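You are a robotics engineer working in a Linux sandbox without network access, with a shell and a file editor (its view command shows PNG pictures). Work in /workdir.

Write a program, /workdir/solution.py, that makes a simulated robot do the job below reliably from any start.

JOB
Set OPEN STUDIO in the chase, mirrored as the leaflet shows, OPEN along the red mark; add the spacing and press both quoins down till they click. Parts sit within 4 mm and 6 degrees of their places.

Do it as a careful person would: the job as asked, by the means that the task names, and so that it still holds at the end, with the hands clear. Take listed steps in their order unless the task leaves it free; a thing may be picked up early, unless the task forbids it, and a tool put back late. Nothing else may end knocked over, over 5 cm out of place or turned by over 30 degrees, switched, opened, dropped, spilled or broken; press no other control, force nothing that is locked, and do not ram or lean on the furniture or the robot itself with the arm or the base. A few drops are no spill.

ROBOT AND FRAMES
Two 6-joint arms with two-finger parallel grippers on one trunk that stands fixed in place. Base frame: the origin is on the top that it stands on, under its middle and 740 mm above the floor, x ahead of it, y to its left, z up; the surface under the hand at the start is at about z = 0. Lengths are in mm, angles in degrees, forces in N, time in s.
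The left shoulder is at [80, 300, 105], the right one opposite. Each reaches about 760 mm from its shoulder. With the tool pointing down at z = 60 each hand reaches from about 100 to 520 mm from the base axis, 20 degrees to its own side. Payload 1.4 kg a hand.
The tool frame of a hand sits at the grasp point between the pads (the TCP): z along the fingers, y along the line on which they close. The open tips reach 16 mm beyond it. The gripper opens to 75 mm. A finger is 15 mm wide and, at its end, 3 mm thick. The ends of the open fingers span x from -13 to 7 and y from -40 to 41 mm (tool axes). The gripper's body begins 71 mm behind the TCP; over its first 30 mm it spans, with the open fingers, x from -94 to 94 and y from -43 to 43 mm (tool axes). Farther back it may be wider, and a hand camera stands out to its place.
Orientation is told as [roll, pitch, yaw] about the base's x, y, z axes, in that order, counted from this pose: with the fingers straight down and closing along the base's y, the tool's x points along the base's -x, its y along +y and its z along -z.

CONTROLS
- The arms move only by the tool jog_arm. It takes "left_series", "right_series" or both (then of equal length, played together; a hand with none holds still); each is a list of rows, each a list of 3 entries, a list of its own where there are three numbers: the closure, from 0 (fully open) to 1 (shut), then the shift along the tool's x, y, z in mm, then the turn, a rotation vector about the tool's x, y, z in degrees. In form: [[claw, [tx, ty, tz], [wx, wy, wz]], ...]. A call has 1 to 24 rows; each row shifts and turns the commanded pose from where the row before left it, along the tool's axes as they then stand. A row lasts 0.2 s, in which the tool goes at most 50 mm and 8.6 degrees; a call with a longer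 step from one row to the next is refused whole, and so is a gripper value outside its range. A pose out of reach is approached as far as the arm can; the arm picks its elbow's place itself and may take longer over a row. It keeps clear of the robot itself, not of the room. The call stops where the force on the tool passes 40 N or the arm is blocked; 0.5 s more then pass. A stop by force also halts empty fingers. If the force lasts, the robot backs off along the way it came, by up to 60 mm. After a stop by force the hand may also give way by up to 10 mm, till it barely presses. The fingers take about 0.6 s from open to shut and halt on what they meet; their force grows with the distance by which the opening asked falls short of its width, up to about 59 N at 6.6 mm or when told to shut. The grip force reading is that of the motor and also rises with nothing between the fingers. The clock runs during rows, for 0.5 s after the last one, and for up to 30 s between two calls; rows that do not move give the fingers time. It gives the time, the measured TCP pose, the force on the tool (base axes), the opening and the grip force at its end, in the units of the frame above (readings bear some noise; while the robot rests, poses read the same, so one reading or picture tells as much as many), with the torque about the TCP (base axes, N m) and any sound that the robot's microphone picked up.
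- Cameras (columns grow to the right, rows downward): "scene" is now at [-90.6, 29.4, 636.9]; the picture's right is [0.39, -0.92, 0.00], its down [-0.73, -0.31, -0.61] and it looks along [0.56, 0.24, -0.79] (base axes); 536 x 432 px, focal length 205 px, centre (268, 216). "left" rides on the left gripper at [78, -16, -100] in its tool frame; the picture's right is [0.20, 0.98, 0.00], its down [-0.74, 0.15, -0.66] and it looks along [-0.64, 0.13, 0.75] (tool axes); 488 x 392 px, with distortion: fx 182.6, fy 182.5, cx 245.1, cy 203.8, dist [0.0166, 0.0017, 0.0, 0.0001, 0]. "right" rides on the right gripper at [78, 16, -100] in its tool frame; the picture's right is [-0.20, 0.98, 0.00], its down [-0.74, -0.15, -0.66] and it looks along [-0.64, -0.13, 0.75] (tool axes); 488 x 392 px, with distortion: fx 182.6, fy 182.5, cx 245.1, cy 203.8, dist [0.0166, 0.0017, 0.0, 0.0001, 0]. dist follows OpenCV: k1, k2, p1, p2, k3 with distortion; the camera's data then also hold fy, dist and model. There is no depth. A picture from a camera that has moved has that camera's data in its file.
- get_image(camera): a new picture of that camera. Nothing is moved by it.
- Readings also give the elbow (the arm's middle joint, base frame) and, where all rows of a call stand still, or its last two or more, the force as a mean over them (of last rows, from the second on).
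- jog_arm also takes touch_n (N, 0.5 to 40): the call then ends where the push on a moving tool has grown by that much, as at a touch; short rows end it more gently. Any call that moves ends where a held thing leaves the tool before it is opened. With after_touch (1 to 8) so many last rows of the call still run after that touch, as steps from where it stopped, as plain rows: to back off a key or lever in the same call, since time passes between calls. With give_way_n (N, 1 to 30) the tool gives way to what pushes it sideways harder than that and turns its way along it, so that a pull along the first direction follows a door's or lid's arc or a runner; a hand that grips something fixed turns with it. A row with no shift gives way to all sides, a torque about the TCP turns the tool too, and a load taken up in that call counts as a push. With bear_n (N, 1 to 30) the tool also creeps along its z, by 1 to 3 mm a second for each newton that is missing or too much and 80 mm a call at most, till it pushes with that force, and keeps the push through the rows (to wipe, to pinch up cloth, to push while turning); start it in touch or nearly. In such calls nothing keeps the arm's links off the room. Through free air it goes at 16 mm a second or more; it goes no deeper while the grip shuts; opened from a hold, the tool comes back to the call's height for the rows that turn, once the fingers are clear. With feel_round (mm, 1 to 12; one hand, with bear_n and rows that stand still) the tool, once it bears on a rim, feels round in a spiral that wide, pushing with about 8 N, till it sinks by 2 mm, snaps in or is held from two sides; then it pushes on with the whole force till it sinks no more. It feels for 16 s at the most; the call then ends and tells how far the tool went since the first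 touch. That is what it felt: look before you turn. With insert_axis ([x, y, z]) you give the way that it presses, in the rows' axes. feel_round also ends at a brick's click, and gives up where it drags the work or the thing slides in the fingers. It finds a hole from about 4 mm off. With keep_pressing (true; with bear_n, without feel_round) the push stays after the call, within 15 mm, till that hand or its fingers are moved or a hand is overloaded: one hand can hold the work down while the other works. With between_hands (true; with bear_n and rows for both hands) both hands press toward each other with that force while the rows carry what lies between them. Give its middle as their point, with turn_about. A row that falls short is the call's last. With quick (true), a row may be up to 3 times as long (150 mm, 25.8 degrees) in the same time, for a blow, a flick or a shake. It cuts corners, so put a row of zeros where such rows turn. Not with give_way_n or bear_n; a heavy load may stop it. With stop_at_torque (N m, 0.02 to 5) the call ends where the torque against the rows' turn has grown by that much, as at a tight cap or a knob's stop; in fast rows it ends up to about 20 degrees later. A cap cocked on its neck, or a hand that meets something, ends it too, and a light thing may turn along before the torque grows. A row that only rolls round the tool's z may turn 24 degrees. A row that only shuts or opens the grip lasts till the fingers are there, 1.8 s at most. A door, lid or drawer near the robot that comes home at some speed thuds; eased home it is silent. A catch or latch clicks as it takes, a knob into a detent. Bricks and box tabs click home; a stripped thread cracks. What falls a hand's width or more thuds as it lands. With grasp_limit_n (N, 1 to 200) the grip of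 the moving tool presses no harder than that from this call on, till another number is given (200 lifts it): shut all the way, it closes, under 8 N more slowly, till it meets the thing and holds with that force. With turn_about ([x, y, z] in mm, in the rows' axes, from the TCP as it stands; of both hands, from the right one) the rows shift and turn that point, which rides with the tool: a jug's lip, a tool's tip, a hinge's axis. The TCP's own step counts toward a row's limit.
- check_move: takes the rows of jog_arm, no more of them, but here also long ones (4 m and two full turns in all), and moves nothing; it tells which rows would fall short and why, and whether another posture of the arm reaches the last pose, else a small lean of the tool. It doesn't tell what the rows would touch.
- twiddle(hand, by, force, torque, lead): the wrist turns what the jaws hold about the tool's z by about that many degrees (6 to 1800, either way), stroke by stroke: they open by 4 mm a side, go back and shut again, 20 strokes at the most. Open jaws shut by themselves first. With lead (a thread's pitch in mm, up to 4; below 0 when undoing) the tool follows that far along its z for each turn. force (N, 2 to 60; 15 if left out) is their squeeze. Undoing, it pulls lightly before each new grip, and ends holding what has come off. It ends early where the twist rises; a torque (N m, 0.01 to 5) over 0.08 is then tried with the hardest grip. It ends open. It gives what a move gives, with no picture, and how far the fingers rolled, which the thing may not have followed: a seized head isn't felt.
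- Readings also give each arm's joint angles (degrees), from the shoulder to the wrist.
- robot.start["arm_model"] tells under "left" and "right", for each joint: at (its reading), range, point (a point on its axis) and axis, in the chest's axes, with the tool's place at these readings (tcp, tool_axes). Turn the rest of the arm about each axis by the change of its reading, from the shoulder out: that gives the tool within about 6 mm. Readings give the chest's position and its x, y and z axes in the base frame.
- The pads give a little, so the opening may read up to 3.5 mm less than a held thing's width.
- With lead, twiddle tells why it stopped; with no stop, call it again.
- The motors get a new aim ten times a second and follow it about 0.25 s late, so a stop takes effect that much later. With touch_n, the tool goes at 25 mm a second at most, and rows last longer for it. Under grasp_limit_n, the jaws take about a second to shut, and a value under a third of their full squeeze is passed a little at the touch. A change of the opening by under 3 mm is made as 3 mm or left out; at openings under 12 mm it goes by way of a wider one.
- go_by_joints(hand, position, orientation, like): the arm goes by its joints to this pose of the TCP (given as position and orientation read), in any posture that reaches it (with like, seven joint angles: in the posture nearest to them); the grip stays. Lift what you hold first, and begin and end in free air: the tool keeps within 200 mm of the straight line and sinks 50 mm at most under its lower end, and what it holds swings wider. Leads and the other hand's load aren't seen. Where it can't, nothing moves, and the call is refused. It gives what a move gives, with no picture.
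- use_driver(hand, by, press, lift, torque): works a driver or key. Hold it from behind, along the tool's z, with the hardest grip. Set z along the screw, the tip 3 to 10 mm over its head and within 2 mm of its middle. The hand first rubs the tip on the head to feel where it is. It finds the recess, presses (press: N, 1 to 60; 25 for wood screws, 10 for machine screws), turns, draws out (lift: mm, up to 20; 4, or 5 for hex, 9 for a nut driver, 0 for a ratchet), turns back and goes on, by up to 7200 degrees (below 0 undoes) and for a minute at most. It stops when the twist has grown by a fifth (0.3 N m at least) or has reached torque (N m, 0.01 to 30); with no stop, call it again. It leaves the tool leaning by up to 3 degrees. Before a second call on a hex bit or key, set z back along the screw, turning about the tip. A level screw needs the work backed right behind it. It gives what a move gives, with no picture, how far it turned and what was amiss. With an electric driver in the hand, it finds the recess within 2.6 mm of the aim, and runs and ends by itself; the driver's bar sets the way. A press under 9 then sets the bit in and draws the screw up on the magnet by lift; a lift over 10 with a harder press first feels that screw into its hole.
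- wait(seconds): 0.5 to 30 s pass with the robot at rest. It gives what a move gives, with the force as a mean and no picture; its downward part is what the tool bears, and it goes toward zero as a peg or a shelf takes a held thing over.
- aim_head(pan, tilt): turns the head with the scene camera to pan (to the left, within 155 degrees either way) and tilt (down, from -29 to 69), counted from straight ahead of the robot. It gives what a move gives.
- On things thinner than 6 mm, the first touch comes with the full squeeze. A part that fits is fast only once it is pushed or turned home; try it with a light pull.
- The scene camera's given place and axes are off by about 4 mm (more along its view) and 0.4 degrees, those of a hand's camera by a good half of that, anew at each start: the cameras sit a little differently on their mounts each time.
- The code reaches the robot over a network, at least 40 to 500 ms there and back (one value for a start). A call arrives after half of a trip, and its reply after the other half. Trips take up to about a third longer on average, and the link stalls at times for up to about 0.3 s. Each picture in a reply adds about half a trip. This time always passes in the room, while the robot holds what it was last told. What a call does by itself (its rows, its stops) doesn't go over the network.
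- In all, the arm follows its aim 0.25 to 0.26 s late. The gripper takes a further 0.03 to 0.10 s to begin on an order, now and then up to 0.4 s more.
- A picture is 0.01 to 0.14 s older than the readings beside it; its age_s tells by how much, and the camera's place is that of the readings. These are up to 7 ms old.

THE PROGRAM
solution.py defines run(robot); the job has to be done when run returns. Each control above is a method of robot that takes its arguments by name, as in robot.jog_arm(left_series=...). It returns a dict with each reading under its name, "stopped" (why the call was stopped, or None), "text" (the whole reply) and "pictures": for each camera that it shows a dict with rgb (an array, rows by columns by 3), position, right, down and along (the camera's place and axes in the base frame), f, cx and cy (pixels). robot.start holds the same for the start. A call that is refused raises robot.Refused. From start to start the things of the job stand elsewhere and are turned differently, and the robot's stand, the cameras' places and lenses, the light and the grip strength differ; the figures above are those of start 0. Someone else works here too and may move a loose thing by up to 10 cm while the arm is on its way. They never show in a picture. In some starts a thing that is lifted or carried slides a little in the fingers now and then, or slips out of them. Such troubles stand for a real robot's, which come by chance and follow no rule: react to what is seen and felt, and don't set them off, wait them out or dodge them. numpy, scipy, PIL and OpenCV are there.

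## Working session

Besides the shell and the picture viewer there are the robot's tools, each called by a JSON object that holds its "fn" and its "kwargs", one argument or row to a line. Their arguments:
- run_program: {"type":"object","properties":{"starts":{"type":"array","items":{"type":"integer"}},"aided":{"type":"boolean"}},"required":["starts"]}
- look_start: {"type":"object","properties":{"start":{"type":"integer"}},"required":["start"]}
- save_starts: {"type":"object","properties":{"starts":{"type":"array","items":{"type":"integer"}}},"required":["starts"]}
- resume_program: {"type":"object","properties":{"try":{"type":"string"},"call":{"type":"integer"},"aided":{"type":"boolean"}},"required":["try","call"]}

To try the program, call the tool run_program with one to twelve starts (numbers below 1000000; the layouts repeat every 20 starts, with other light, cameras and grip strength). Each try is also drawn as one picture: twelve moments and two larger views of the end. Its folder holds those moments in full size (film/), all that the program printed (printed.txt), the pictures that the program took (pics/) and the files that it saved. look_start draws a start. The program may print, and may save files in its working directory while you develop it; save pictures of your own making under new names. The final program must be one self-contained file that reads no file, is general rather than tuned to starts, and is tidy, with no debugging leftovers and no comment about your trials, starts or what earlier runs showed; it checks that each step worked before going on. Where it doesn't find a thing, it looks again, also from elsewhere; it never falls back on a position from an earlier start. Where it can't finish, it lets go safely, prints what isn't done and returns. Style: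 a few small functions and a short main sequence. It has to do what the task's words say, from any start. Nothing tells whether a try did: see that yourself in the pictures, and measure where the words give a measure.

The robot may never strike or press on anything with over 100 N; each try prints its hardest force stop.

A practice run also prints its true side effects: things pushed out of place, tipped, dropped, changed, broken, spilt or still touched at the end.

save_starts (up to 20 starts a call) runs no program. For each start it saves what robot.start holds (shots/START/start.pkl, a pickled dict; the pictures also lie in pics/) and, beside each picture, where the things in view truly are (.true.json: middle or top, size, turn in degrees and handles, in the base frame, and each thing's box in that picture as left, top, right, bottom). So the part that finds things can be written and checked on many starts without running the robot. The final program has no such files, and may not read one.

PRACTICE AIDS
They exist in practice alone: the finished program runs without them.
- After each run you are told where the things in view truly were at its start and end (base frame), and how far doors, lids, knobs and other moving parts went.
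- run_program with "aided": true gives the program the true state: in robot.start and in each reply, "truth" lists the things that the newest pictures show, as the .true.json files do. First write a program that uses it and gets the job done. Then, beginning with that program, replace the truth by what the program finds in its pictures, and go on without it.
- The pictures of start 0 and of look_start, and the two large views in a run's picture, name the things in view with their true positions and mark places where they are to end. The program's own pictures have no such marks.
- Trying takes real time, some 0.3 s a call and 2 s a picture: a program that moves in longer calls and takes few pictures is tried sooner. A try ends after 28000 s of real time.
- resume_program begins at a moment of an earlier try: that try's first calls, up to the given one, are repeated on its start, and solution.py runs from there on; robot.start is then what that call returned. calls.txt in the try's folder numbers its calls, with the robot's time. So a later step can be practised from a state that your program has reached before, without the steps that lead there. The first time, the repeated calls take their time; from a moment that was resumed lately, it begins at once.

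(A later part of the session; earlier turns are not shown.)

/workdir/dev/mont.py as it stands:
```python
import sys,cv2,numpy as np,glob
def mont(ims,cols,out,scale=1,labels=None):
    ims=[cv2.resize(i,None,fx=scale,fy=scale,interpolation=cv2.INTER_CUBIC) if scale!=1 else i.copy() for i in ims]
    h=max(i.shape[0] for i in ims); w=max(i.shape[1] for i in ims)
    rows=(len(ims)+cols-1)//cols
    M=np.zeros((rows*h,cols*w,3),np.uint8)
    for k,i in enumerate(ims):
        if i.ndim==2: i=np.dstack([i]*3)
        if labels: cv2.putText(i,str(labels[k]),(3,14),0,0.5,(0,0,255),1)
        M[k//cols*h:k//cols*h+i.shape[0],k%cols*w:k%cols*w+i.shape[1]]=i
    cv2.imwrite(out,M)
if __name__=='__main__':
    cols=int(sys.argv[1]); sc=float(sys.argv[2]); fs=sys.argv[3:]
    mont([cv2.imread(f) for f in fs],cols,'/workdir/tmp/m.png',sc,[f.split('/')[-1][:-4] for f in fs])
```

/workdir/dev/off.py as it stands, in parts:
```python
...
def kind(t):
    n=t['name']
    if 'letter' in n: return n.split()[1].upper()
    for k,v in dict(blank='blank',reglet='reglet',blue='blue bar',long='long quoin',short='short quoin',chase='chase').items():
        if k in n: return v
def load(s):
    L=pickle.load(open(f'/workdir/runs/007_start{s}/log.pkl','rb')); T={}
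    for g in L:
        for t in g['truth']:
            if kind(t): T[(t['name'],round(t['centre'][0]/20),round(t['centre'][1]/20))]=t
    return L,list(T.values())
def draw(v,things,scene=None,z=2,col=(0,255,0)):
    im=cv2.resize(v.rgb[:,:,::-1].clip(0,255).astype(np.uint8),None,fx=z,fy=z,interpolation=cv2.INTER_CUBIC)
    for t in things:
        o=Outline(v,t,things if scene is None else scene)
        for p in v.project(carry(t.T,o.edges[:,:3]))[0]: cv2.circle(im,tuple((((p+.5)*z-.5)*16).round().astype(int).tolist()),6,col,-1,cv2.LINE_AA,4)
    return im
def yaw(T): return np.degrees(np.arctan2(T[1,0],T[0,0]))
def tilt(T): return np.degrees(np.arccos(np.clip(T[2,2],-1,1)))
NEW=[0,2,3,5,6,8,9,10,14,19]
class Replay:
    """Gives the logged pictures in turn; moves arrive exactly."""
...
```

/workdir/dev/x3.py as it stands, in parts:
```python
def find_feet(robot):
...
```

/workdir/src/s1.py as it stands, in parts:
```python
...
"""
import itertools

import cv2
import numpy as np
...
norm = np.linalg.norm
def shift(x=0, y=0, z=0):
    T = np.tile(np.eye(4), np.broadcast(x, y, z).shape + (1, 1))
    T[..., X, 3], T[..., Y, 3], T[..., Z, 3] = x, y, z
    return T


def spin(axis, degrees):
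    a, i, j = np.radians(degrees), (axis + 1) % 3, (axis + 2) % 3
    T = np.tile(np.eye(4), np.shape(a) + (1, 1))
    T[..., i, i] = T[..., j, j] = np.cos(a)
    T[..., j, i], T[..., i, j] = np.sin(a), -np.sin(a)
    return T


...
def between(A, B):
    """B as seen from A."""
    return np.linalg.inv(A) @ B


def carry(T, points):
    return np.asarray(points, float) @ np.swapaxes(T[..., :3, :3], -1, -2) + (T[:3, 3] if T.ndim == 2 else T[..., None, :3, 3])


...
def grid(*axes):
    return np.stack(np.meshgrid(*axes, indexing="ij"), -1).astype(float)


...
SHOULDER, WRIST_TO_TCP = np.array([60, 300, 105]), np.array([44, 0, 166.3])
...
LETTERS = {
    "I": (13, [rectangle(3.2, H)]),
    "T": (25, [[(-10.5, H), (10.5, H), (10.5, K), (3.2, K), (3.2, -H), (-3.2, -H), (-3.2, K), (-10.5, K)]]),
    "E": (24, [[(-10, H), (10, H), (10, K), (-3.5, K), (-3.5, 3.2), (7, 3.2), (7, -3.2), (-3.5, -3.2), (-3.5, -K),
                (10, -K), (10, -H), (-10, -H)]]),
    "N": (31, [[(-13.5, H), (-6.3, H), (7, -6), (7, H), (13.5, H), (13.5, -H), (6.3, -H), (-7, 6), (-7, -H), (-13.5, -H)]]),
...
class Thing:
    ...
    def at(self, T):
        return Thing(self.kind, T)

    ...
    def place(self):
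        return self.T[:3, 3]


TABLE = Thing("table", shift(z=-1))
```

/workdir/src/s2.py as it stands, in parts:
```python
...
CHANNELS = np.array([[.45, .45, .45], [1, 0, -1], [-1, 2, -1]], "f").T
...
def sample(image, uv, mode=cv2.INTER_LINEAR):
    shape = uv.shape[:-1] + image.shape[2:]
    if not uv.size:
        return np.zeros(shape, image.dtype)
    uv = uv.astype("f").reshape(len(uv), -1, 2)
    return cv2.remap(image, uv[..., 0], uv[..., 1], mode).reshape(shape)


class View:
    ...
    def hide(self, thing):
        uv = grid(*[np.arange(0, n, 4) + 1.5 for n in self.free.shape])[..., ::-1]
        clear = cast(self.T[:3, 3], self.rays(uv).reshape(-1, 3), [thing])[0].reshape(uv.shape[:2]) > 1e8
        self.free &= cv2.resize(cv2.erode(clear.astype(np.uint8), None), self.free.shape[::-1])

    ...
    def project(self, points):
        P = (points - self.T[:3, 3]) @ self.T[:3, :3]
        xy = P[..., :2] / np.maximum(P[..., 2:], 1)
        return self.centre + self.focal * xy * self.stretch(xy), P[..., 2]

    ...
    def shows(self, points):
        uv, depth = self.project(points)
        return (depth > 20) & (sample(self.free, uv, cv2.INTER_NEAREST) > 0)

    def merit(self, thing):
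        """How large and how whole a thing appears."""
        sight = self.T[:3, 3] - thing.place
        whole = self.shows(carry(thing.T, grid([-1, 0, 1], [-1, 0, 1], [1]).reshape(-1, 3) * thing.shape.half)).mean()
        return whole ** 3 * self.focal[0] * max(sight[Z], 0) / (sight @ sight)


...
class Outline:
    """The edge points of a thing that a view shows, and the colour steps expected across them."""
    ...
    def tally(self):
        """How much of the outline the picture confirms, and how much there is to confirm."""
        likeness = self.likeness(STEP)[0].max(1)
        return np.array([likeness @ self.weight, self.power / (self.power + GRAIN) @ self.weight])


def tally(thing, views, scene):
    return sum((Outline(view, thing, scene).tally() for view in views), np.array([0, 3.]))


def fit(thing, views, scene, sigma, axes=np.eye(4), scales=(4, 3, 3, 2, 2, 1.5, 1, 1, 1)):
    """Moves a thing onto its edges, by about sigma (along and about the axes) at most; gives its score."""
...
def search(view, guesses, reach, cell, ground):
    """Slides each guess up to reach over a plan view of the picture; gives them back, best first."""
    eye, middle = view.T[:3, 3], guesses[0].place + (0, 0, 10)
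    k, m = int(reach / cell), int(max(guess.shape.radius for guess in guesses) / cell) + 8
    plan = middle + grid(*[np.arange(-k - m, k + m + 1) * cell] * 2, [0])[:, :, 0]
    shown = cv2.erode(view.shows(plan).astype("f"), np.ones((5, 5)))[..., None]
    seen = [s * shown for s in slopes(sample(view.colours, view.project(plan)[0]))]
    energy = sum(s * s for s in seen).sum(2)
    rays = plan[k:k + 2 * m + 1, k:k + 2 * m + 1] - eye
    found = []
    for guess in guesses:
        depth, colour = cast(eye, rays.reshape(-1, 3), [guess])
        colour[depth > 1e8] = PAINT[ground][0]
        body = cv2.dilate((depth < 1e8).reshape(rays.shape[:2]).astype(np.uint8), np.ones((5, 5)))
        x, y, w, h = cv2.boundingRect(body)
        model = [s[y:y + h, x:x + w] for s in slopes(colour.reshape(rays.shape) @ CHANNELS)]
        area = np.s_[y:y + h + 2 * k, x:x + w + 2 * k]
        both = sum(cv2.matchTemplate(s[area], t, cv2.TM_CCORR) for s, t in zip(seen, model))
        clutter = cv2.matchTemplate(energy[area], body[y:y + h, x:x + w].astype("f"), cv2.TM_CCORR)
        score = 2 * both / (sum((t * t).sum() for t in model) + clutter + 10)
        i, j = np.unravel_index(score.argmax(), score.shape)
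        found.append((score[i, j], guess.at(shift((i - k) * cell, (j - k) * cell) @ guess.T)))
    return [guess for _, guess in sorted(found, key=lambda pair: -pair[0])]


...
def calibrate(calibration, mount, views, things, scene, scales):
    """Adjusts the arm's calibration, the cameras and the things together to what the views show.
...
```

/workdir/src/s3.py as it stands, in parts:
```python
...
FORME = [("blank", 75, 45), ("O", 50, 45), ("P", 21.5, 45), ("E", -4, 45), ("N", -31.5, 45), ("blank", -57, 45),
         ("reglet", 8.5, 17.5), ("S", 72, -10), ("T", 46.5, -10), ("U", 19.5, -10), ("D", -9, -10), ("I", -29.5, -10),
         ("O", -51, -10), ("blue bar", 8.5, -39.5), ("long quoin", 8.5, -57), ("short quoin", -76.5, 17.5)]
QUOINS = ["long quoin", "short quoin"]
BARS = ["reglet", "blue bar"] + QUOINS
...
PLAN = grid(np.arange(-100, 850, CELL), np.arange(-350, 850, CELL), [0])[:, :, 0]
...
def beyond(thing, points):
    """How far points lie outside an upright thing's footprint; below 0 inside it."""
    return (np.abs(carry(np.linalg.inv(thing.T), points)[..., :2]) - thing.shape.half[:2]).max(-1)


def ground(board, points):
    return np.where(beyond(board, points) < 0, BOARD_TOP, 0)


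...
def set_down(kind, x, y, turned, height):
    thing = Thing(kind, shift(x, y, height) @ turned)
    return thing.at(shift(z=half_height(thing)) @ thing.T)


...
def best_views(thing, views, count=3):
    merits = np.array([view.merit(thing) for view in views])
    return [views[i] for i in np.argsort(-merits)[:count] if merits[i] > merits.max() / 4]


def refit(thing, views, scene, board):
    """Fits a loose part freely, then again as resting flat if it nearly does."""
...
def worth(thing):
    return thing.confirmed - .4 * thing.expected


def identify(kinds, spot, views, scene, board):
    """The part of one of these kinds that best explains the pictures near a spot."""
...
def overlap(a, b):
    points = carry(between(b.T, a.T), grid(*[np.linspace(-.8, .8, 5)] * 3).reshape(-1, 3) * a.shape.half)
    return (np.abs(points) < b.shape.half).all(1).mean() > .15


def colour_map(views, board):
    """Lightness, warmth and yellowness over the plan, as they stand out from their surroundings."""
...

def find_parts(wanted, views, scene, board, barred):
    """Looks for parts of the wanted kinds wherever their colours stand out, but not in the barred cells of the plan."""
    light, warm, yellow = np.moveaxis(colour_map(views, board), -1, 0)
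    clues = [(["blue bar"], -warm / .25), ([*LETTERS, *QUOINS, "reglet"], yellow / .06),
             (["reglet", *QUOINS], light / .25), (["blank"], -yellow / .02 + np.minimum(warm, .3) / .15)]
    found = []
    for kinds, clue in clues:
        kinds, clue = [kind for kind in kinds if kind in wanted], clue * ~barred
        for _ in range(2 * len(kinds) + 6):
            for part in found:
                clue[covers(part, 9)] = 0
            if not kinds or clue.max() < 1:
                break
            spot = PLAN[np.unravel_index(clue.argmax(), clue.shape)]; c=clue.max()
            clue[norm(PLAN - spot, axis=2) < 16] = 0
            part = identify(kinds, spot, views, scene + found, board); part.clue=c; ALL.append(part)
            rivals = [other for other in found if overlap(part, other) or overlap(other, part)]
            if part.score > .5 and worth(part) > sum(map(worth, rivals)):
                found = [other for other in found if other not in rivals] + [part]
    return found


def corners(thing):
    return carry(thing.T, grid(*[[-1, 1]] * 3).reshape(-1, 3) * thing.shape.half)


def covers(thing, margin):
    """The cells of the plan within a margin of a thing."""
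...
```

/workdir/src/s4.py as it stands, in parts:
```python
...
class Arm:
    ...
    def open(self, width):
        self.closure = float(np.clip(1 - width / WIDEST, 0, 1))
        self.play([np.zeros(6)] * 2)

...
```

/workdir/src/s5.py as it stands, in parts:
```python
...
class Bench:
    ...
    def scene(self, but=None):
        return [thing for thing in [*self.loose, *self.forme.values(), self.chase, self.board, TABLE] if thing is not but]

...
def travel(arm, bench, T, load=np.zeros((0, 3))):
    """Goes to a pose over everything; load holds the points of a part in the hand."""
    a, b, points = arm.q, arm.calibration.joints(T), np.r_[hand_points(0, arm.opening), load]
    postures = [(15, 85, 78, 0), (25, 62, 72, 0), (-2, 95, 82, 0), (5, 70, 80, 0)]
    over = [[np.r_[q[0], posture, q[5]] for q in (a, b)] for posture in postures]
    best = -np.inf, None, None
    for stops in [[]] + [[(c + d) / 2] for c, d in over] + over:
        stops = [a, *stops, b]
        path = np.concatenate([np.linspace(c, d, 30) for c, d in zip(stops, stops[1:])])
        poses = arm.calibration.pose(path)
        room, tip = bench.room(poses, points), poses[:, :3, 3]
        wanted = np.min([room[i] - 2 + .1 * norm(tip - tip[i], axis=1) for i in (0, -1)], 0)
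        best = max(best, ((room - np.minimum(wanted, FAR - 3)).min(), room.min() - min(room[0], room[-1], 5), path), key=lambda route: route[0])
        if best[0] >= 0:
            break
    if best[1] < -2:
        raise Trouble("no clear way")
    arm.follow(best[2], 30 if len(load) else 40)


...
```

```bash
cd /workdir; python - <<'E'
s=open('src/s5.py').read()
s=s.replace("over = [[np.r_[q[0], posture, q[5]] for q in (a, b)] for posture in postures]","over = [[np.r_[max(q[0], least), posture, q[5]] for q in (a, b)] for least in (-180, -55) for posture in postures]")
open('src/s5.py','w').write(s)
s=open('src/s3.py').read()
i=s.index('def find_parts'); j=s.index('def corners')
s=s[:i]+'''def peaks(clue, found):
    """The spots of the plan where a clue is strongest, away from the parts found so far."""
    for _ in range(24):
        for part in found:
            clue[covers(part, 8)] = 0
        if clue.max() < 1:
            break
        spot = PLAN[np.unravel_index(clue.argmax(), clue.shape)]
        clue[norm(PLAN - spot, axis=2) < 18] = 0
        yield spot


def outline_map(kind, views, board):
    """Where over the plan the outline of a small plain part shows best, tile by tile."""
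    clue = np.zeros(PLAN.shape[:2])
    for spot in PLAN[::20, ::20].reshape(-1, 3):
        options = [set_down(kind, *spot[:2], spin(Z, yaw), ground(board, spot)) for yaw in range(0, 180, 20)]
        if beyond(board, spot) < 220:
            for view in [view for view in best_views(options[0], views, 2) if view.merit(options[0]) > .2]:
                part = search(view, options, 50, 2, "board" if ground(board, spot) else "table")[0]
                clue[covers(part, 0)] = np.maximum(clue[covers(part, 0)], part.score / .15 - norm(PLAN[covers(part, 0)] - part.place, axis=1) / 100)
    return clue


def sure(part):
    return part.score > .68 and (part.kind not in LETTERS or part.T[Z, Z] > .7)


def find_parts(wanted, views, scene, board, barred):
    """Looks for parts of the wanted kinds wherever their colours stand out, but not in the barred cells of the plan."""
    light, warm, yellow = np.moveaxis(colour_map(views, board), -1, 0)
    found = []
    for group, clue in [(["blue bar"], -warm / .25), ([*LETTERS, *QUOINS, "reglet"], yellow / .06),
                        (["reglet", *QUOINS], light / .25), (["blank"], None)]:
        wanted_here = Counter(kind for kind in wanted if kind in group)
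        if clue is None and wanted_here:
            clue = outline_map("blank", views, board)
        for spot in peaks(clue * ~barred, found) if wanted_here else []:
            kinds = list(wanted_here - Counter(part.kind for part in found if sure(part)))
            if not kinds or sum(part.kind in group and part.score > .62 for part in found) >= wanted_here.total():
                break
            part = identify(kinds, spot, views, scene + found, board)
            ALL.append(part)
            rivals = [other for other in found if overlap(part, other) or overlap(other, part)]
            if part.score > .5 and worth(part) > sum(map(worth, rivals)):
                found[:] = [other for other in found if other not in rivals] + [part]
    return found


'''+s[j:]
open('src/s3.py','w').write(s)
s=open('src/s1.py').read()
s=s.replace("import itertools\n","import itertools\nfrom collections import Counter\n")
open('src/s1.py','w').write(s)
s=open('src/s2.py').read()
s=s.replace("""        found.append((score[i, j], guess.at(shift((i - k) * cell, (j - k) * cell) @ guess.T)))
    return [guess for _, guess in sorted(found, key=lambda pair: -pair[0])]""","""        found.append(guess.at(shift((i - k) * cell, (j - k) * cell) @ guess.T))
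        found[-1].score = score[i, j]
    return sorted(found, key=lambda thing: -thing.score)""")
open('src/s2.py','w').write(s)
E
cat > tmp/d1.py <<'E'
exec(open('/workdir/dev/off.py').read()); exec(open('/workdir/dev/x3.py').read())
def job(s):
    R=Replay(s); t0=time.time(); arm,bench,ov,views=find_feet(R); arm.robot=None
    for sc in [(3,2,2,1.5,1,1),(1.5,1,1)]: arm.calibration,n=calibrate(arm.calibration,arm.mount,[ov]+views,[bench.chase,bench.board],bench.scene(),sc)
    ch=[t for t in R.truth if kind(t)=='chase'][0]
    print(s,n,'%.0fs'%(time.time()-t0),bench.board.place[:2],'%.1f'%yaw(bench.board.T),bench.chase.place-ch['centre']+[0,0,8],'%.1f'%tilt(bench.chase.T),len(R.truth),flush=True)
    pickle.dump((arm,bench,ov,views,R.truth),open(f'tmp/cal{s}.pkl','wb'))
if __name__=='__main__':
    with Pool(2) as p: p.map(job,NEW,1)
E
cat > tmp/d2.py <<'E'
exec(open('/workdir/dev/off.py').read())
ALL=[]
def job(s):
    arm,bench,ov,views,T=pickle.load(open(f'tmp/cal{s}.pkl','rb')); t0=time.time(); chase,board,leaf=bench.chase,bench.board,bench.leaflet
    r=norm(PLAN-SHOULDER*(1,1,0),axis=2)
    barred=(bench.heap>5)|covers(leaf,8)|covers(chase,8)|(r>680)|(r<90)|(norm(PLAN,axis=2)<70)|(beyond(board,PLAN)>200)
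    ALL.clear()
    for v in views: v.hide(leaf)
    P=find_parts([k for k,*_ in FORME],views,bench.scene(),board,barred)
    G=shift(361,177,4.5)@spin(Z,-135)@np.linalg.inv(board.T); o=''; used=[]; good=[]
    for t in T:
        if kind(t)=='chase': continue
        p=min(P,key=lambda p:norm(carry(G,p.place)-t['centre'])); e=carry(G,p.place)-t['centre']
        if norm(e)>20: o+=' MISS:%s%s t%d'%(kind(t),t['centre'],t['tilt']); continue
        used.append(p); tl=min(tilt(p.T),180-tilt(p.T)) if p.shape.mask is None else tilt(p.T); tt=min(t['tilt'],180-t['tilt']) if p.shape.mask is None else t['tilt']
        if kind(t)!=p.kind or norm(e)>5 or abs(tl-tt)>8: o+=' %s as %s:%d e%s t%d/%d;'%(kind(t),p.kind,p.score*100,e.round().astype(int),tilt(p.T),t['tilt'])
        else: good.append(p.score)
    o+=''.join(' FALSE:%s:%d%s'%(p.kind,p.score*100,p.place.round().astype(int)) for p in P if p not in used)
    print(s,'%.0fs'%(time.time()-t0),'tried',len(ALL),'good',len(good),'min %.2f'%min(good),o,flush=True)
    pickle.dump(P,open(f'tmp/parts{s}.pkl','wb'))
if __name__=='__main__':
    with Pool(2) as p: p.map(job,[int(a) for a in sys.argv[1:]] or NEW,1)
E
python tmp/d1.py; timeout 500 python tmp/d2.py
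```

```text
0 31 5s [357.9 174.8] -135.1 [-3.7 -1.2  1.1] 0.5 17
2 31 5s [361.4 171. ] -135.1 [ 0.2 -4.8  1.4] 0.3 17
3 30 5s [357.5 176. ] -135.0 [-3.7 -0.4  0.6] 0.4 16
5 32 5s [361.4 178.9] -134.8 [-0.   2.7  1.3] 0.3 16
6 31 5s [369.4 180.2] -134.6 [7.8 3.7 1.7] 0.4 16
8 31 5s [361.8 177.4] -135.1 [0.6 1.3 2.1] 0.2 16
9 32 5s [359.5 179. ] -135.1 [-2.1  3.3  0.1] 0.1 16
10 32 5s [360.8 173.1] -135.1 [-0.5 -2.8  1.1] 0.4 17
14 32 5s [368.2 179.9] -134.9 [6.9 3.8 2. ] 0.4 16
19 31 5s [365.1 173.7] -135.0 [ 4.2 -2.6  1.1] 4.8 16
2 51s tried 39 good 14 min 0.69  blank as blank:69 e[-1  1 -3] t88/0; D as O:51 e[-1  2  1] t89/90; FALSE:reglet:51[614 502   8] FALSE:I:57[592 522  11] FALSE:I:51[676 572   6]
0 64s tried 26 good 12 min 0.73  P as E:69 e[ 2  1 -2] t179/90; blue bar as blue bar:82 e[-1  0  0] t89/0; long quoin as short quoin:64 e[10  8  0] t97/0; MISS:short quoin[107.0, 79.0, 17.0] t90 FALSE:short quoin:55[640 557   5] FALSE:I:53[592 524   6] FALSE:I:56[595 483   7] FALSE:long quoin:63[379 -59   1]
3 68s tried 27 good 12 min 0.53  U as T:50 e[ 1  4 -4] t179/90; reglet as reglet:83 e[0 1 2] t107/0; long quoin as long quoin:64 e[-1  0  1] t106/0; FALSE:short quoin:84[102 186   8] FALSE:long quoin:54[612 514   8] FALSE:long quoin:51[375 -59   3]
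5 83s tried 42 good 15 min 0.65  FALSE:short quoin:50[119 160  11] FALSE:short quoin:52[609 507   8] FALSE:short quoin:60[409 -10   1]
6 78s tried 67 good 13 min 0.55  blank as I:59 e[2 2 1] t99/90; MISS:reglet[209.0, 17.0, 18.0] t0 FALSE:short quoin:59[110 151  13] FALSE:I:60[596 533  11] FALSE:I:55[669 584   6] FALSE:I:52[603 491   7] FALSE:reglet:70[495  66   7] FALSE:short quoin:50[421 -13   2] FALSE:short quoin:58[242  44  19] FALSE:blank:55[705 347   9]
8 57s tried 23 good 13 min 0.66  E as U:62 e[ 1 -1 -2] t91/90; MISS:long quoin[149.0, 77.0, 20.0] t0 FALSE:reglet:55[135  62  12] FALSE:I:59[603 486   5] FALSE:short quoin:53[645 560   4] FALSE:short quoin:64[138 171  10] FALSE:reglet:62[405 -36   6]
9 57s tried 40 good 13 min 0.74  reglet as reglet:84 e[0 1 2] t107/0; long quoin as long quoin:71 e[0 0 2] t88/0; FALSE:long quoin:52[345 -89   8] FALSE:short quoin:69[115 170   8]
10 55s tried 29 good 13 min 0.62  reglet as reglet:65 e[ 1 -1  2] t96/0; blue bar as blue bar:76 e[-1  0  0] t90/0; long quoin as long quoin:58 e[1 0 0] t84/0; FALSE:long quoin:64[632 546   4] FALSE:reglet:60[374 -59   7]
14 48s tried 25 good 14 min 0.67  blue bar as blue bar:83 e[-1  1  0] t90/0; FALSE:I:53[603 531   6] FALSE:short quoin:75[112 144   8] FALSE:reglet:50[634 537   7]
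19 45s tried 28 good 14 min 0.68  long quoin as reglet:56 e[-13 -13   3] t82/0; FALSE:I:51[669 575   6] FALSE:short quoin:81[161 153  17] FALSE:long quoin:53[372 -57   0] FALSE:long quoin:73[498  53   8]
```

```bash
cd /workdir; cat > tmp/t.py <<'E'
exec(open('/workdir/dev/off.py').read())
ims=[]
for s in (0,6,10):
    arm,bench,ov,views,T=pickle.load(open(f'tmp/cal{s}.pkl','rb')); P=pickle.load(open(f'tmp/parts{s}.pkl','rb'))
    for tgt in [(170,50,20),(600,480,10),(450,20,0)]:
        v=best_views(Thing('O',shift(*tgt)),views)[0]
        im=draw(v,P+[bench.leaflet],P+bench.scene(),z=1.5)
        for p in v.project(PLAN[(bench.heap>0)&(bench.heap<8)])[0]: cv2.circle(im,tuple((p*1.5).astype(int).tolist()),1,(255,0,255),-1)
        ims.append(im[:400,100:620])
mont(ims,3,'tmp/m.png')
E
python tmp/t.py
```

```text
(no output)
```

View /workdir/tmp/m.png

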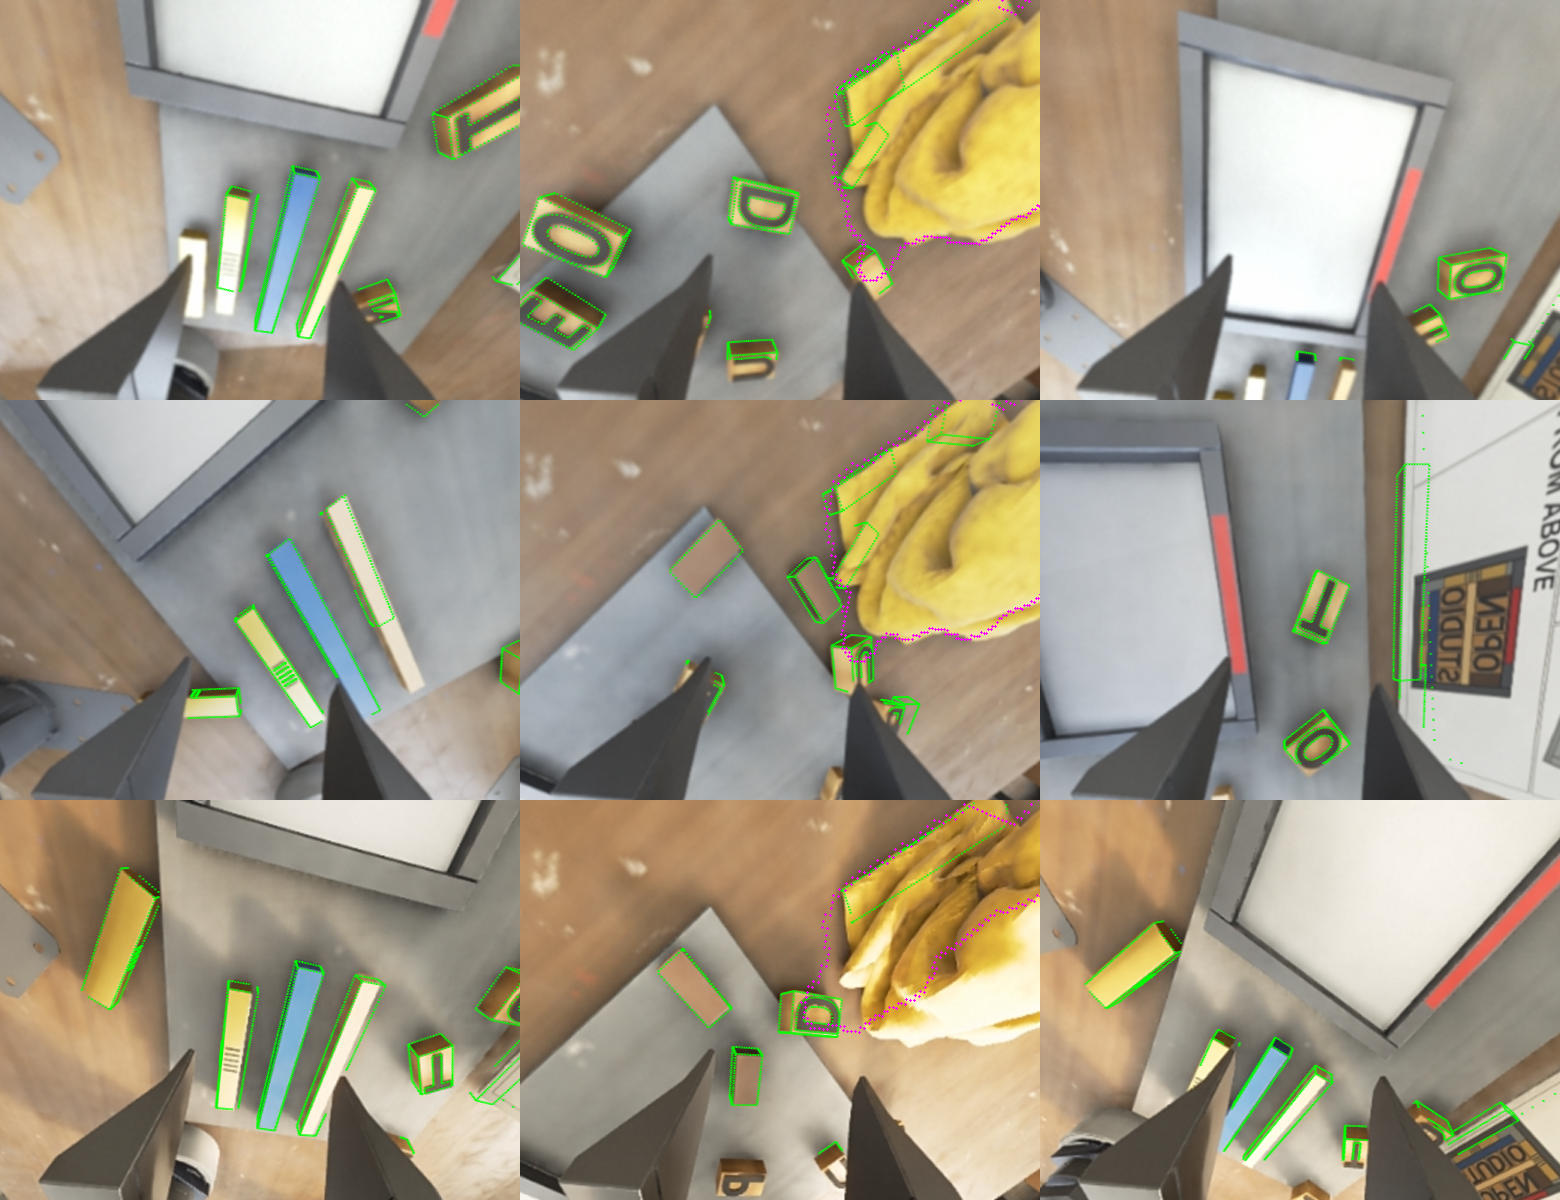

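```bash
cd /workdir; cat > tmp/t.py <<'E'
exec(open('/workdir/dev/off.py').read())
for s in (0,6,8,10,19):
    arm,bench,ov,views,T=pickle.load(open(f'tmp/cal{s}.pkl','rb')); P=pickle.load(open(f'tmp/parts{s}.pkl','rb'))
    G=bench.board.T@np.linalg.inv(shift(361,177,4.5)@spin(Z,-135))
    lt=[t for g in Replay(s).L for t in g['truth'] if 'leaflet' in t['name']][:1]
    leaf=bench.leaflet; a=between(bench.board.T,leaf.T)
    print(s,'leaf',[(t['centre'],t['size'],t['yaw'],t['tilt'],t['foot_top_z']) for t in lt],carry(np.linalg.inv(G),leaf.place),'%.1f'%yaw(leaf.T))
    l2=leaf.at(leaf.T); sc=fit(l2,[ov]+views,[bench.board,TABLE],(20,20,3,3,.1,4),scales=(12,12,8,8,6,4,3,2,2)); print('   ',sc,carry(np.linalg.inv(G),l2.place),'%.1f %.1f'%(yaw(l2.T),tilt(l2.T)))
    for t in T:
        if kind(t) in BARS[:3] and t['tilt']==0:
            o=kind(t)
            for face in (0,90):
                p=set_down(kind(t),*carry(G,t['centre'])[:2],spin(Z,t['yaw'])@spin(X,face),9)
                refit(p,best_views(p,views),bench.scene(),bench.board); o+='  %.2f w%.0f t%d flat%d'%(p.score,worth(p),tilt(p.T),p.flat)
            print('     ',o)
E
python tmp/t.py
```

```text
0 leaf [] [539.2   8.7 133.5] -130.9
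    0.7548105793715214 [527.4  18.7 136.8] -133.9 24.4
      reglet  0.88 w186 t0 flat1  0.67 w78 t79 flat0
      blue bar  0.84 w144 t0 flat1  0.83 w197 t90 flat1
      long quoin  0.56 w84 t0 flat1  0.65 w130 t90 flat0
6 leaf [] [582.7  51.3 133.5] -131.1
    0.7892062349107547 [567.6  60.  137.2] -135.7 24.8
      reglet  0.83 w234 t0 flat1  0.81 w197 t72 flat0
      blue bar  0.89 w244 t0 flat1  0.85 w228 t90 flat1
      long quoin  0.69 w136 t0 flat1  0.61 w89 t86 flat0
8 leaf [] [556.    3.9 133.5] -133.6
    0.7479454153546229 [538.2  17.  136.8] -134.1 25.1
      reglet  0.90 w222 t0 flat1  0.63 w98 t75 flat0
      blue bar  0.85 w237 t0 flat1  0.81 w217 t90 flat1
      long quoin  0.47 w18 t0 flat1  0.50 w26 t88 flat0
10 leaf [] [528.4 -19.4 133.5] -136.1
    0.575213562586716 [510.3  -5.4 138.1] -136.6 25.1
      reglet  0.58 w84 t0 flat1  0.66 w113 t77 flat0
      blue bar  0.71 w177 t0 flat1  0.71 w177 t89 flat1
      long quoin  0.57 w91 t0 flat1  0.58 w100 t86 flat0
19 leaf [] [542.2 -11.  133.5] -138.0
    0.7241615326669503 [519.7   6.2 136.9] -139.4 24.7
      reglet  0.90 w198 t0 flat1  0.73 w129 t97 flat0
      blue bar  0.86 w150 t0 flat1  0.80 w131 t90 flat1
      long quoin  0.57 w25 t0 flat1  0.52 w12 t89 flat0
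```

```bash
cd /workdir; grep -h -o '"name": "type forme leaflet[^}]*' shots/*/pics/*.true.json | head -3; cat > tmp/t.py <<'E'
exec(open('/workdir/dev/off.py').read())
ims=[]
for s,k in ((8,'long quoin'),(0,'long quoin'),(10,'reglet'),(19,'long quoin')):
    arm,bench,ov,views,T=pickle.load(open(f'tmp/cal{s}.pkl','rb'))
    G=bench.board.T@np.linalg.inv(shift(361,177,4.5)@spin(Z,-135)); t=[t for t in T if kind(t)==k][0]
    p=set_down(k,*carry(G,t['centre'])[:2],spin(Z,t['yaw']),9); vs=best_views(p,views); refit(p,vs,bench.scene(),bench.board)
    for v in (vs*3)[:3]:
        c=(v.project(p.place)[0]*3.5).astype(int); im=np.pad(draw(v,[p],bench.scene(),z=3.5),((200,200),(200,200),(0,0)))
        ims.append(im[c[1]+50:c[1]+350,c[0]+20:c[0]+380]); print(s,Outline(v,p,bench.scene()).tally(),end='')
mont(ims,3,'tmp/m.png')
E
python tmp/t.py
```

```text
8 [ 94.4 158.2]8 [ 34.4 114.3]8 [ 94.4 158.2]0 [ 67.4 139.7]0 [ 97.1 193.4]0 [130.8 193.3]10 [123.3 155.8]10 [ 12.9 132.4]10 [135.2 175.7]19 [ 82.7 140.9]19 [ 82.7 140.9]19 [ 82.7 140.9]
```

View /workdir/tmp/m.png

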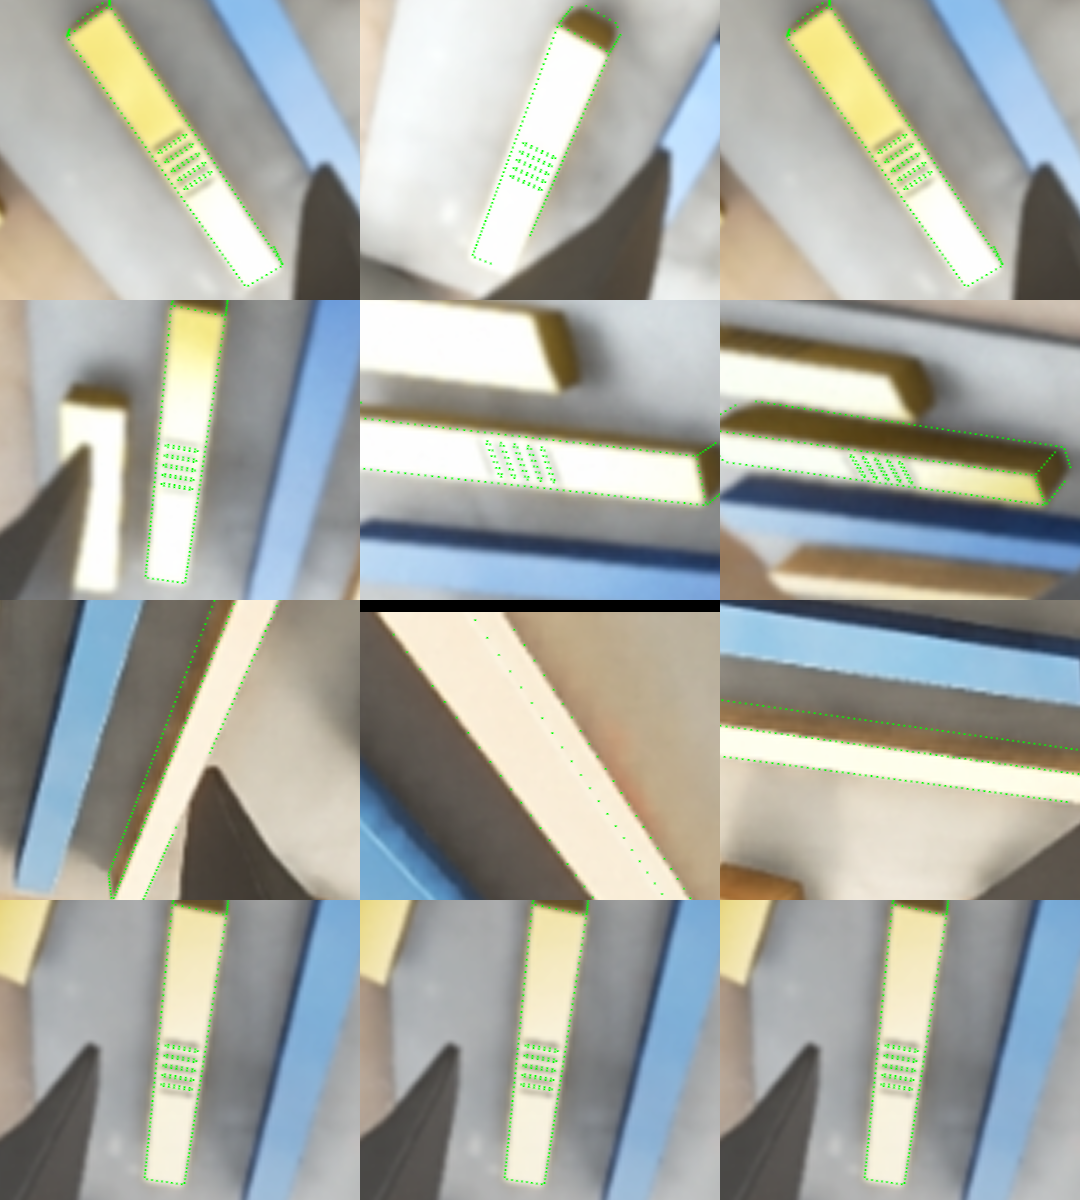

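```bash
cd /workdir; cat > tmp/t.py <<'E'
exec(open('/workdir/dev/off.py').read())
for s in (19,5,2):
    arm,bench,ov,views,T=pickle.load(open(f'tmp/cal{s}.pkl','rb')); P=pickle.load(open(f'tmp/parts{s}.pkl','rb'))
    G=bench.board.T@np.linalg.inv(shift(361,177,4.5)@spin(Z,-135)); t=[t for t in T if kind(t)=='long quoin'][0]
    if t['tilt']: continue
    p=set_down('long quoin',*carry(G,t['centre'])[:2],spin(Z,t['yaw']),9); vs=best_views(p,views); refit(p,vs,bench.scene(),bench.board)
    x=np.arange(-14,14.1,.7); pts=carry(p.T,grid(x,[-3,0,3],[10.5])[:,:,0]); print(sample(vs[0].rgb,vs[0].project(pts)[0]).mean((1,2)).round().astype(int))
ims=[]
for s in (0,3,6,10,14):
    arm,bench,ov,views,T=pickle.load(open(f'tmp/cal{s}.pkl','rb'))
    for v in (ov,best_views(Thing('O',shift(640,500,10)),views)[0]):
        c=sample(v.rgb,v.project(PLAN+(0,0,8))[0]); y=np.log(c+8)@CHANNELS[:,2]*1; y=(y-np.median(y[v.shows(PLAN)]))*v.shows(PLAN)
        im=np.where(y[...,None]>(.1,.2,.3),255,c[...,::-1]*.5).astype(np.uint8)[150:,150:][::-1,::-1]; ims.append(cv2.resize(im,None,fx=2,fy=2,interpolation=0))
mont(ims[::2]+ims[1::2],5,'tmp/m.png')
E
python tmp/t.py
```

```text
[236 235 231 224 209 195 187 190 206 219 222 217 204 194 194 202 214 221 218 208 194 189 198 210 217 216 206 194 192 200 211 219 218 211 202 199 203 214 224 231 236]
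[216 218 219 212 193 165 152 167 199 219 220 206 178 159 170 200 220 226 215 190 169 172 198 222 232 227 209 186 183 203 226 235 232 218 197 189 204 226 240 246 248]
```

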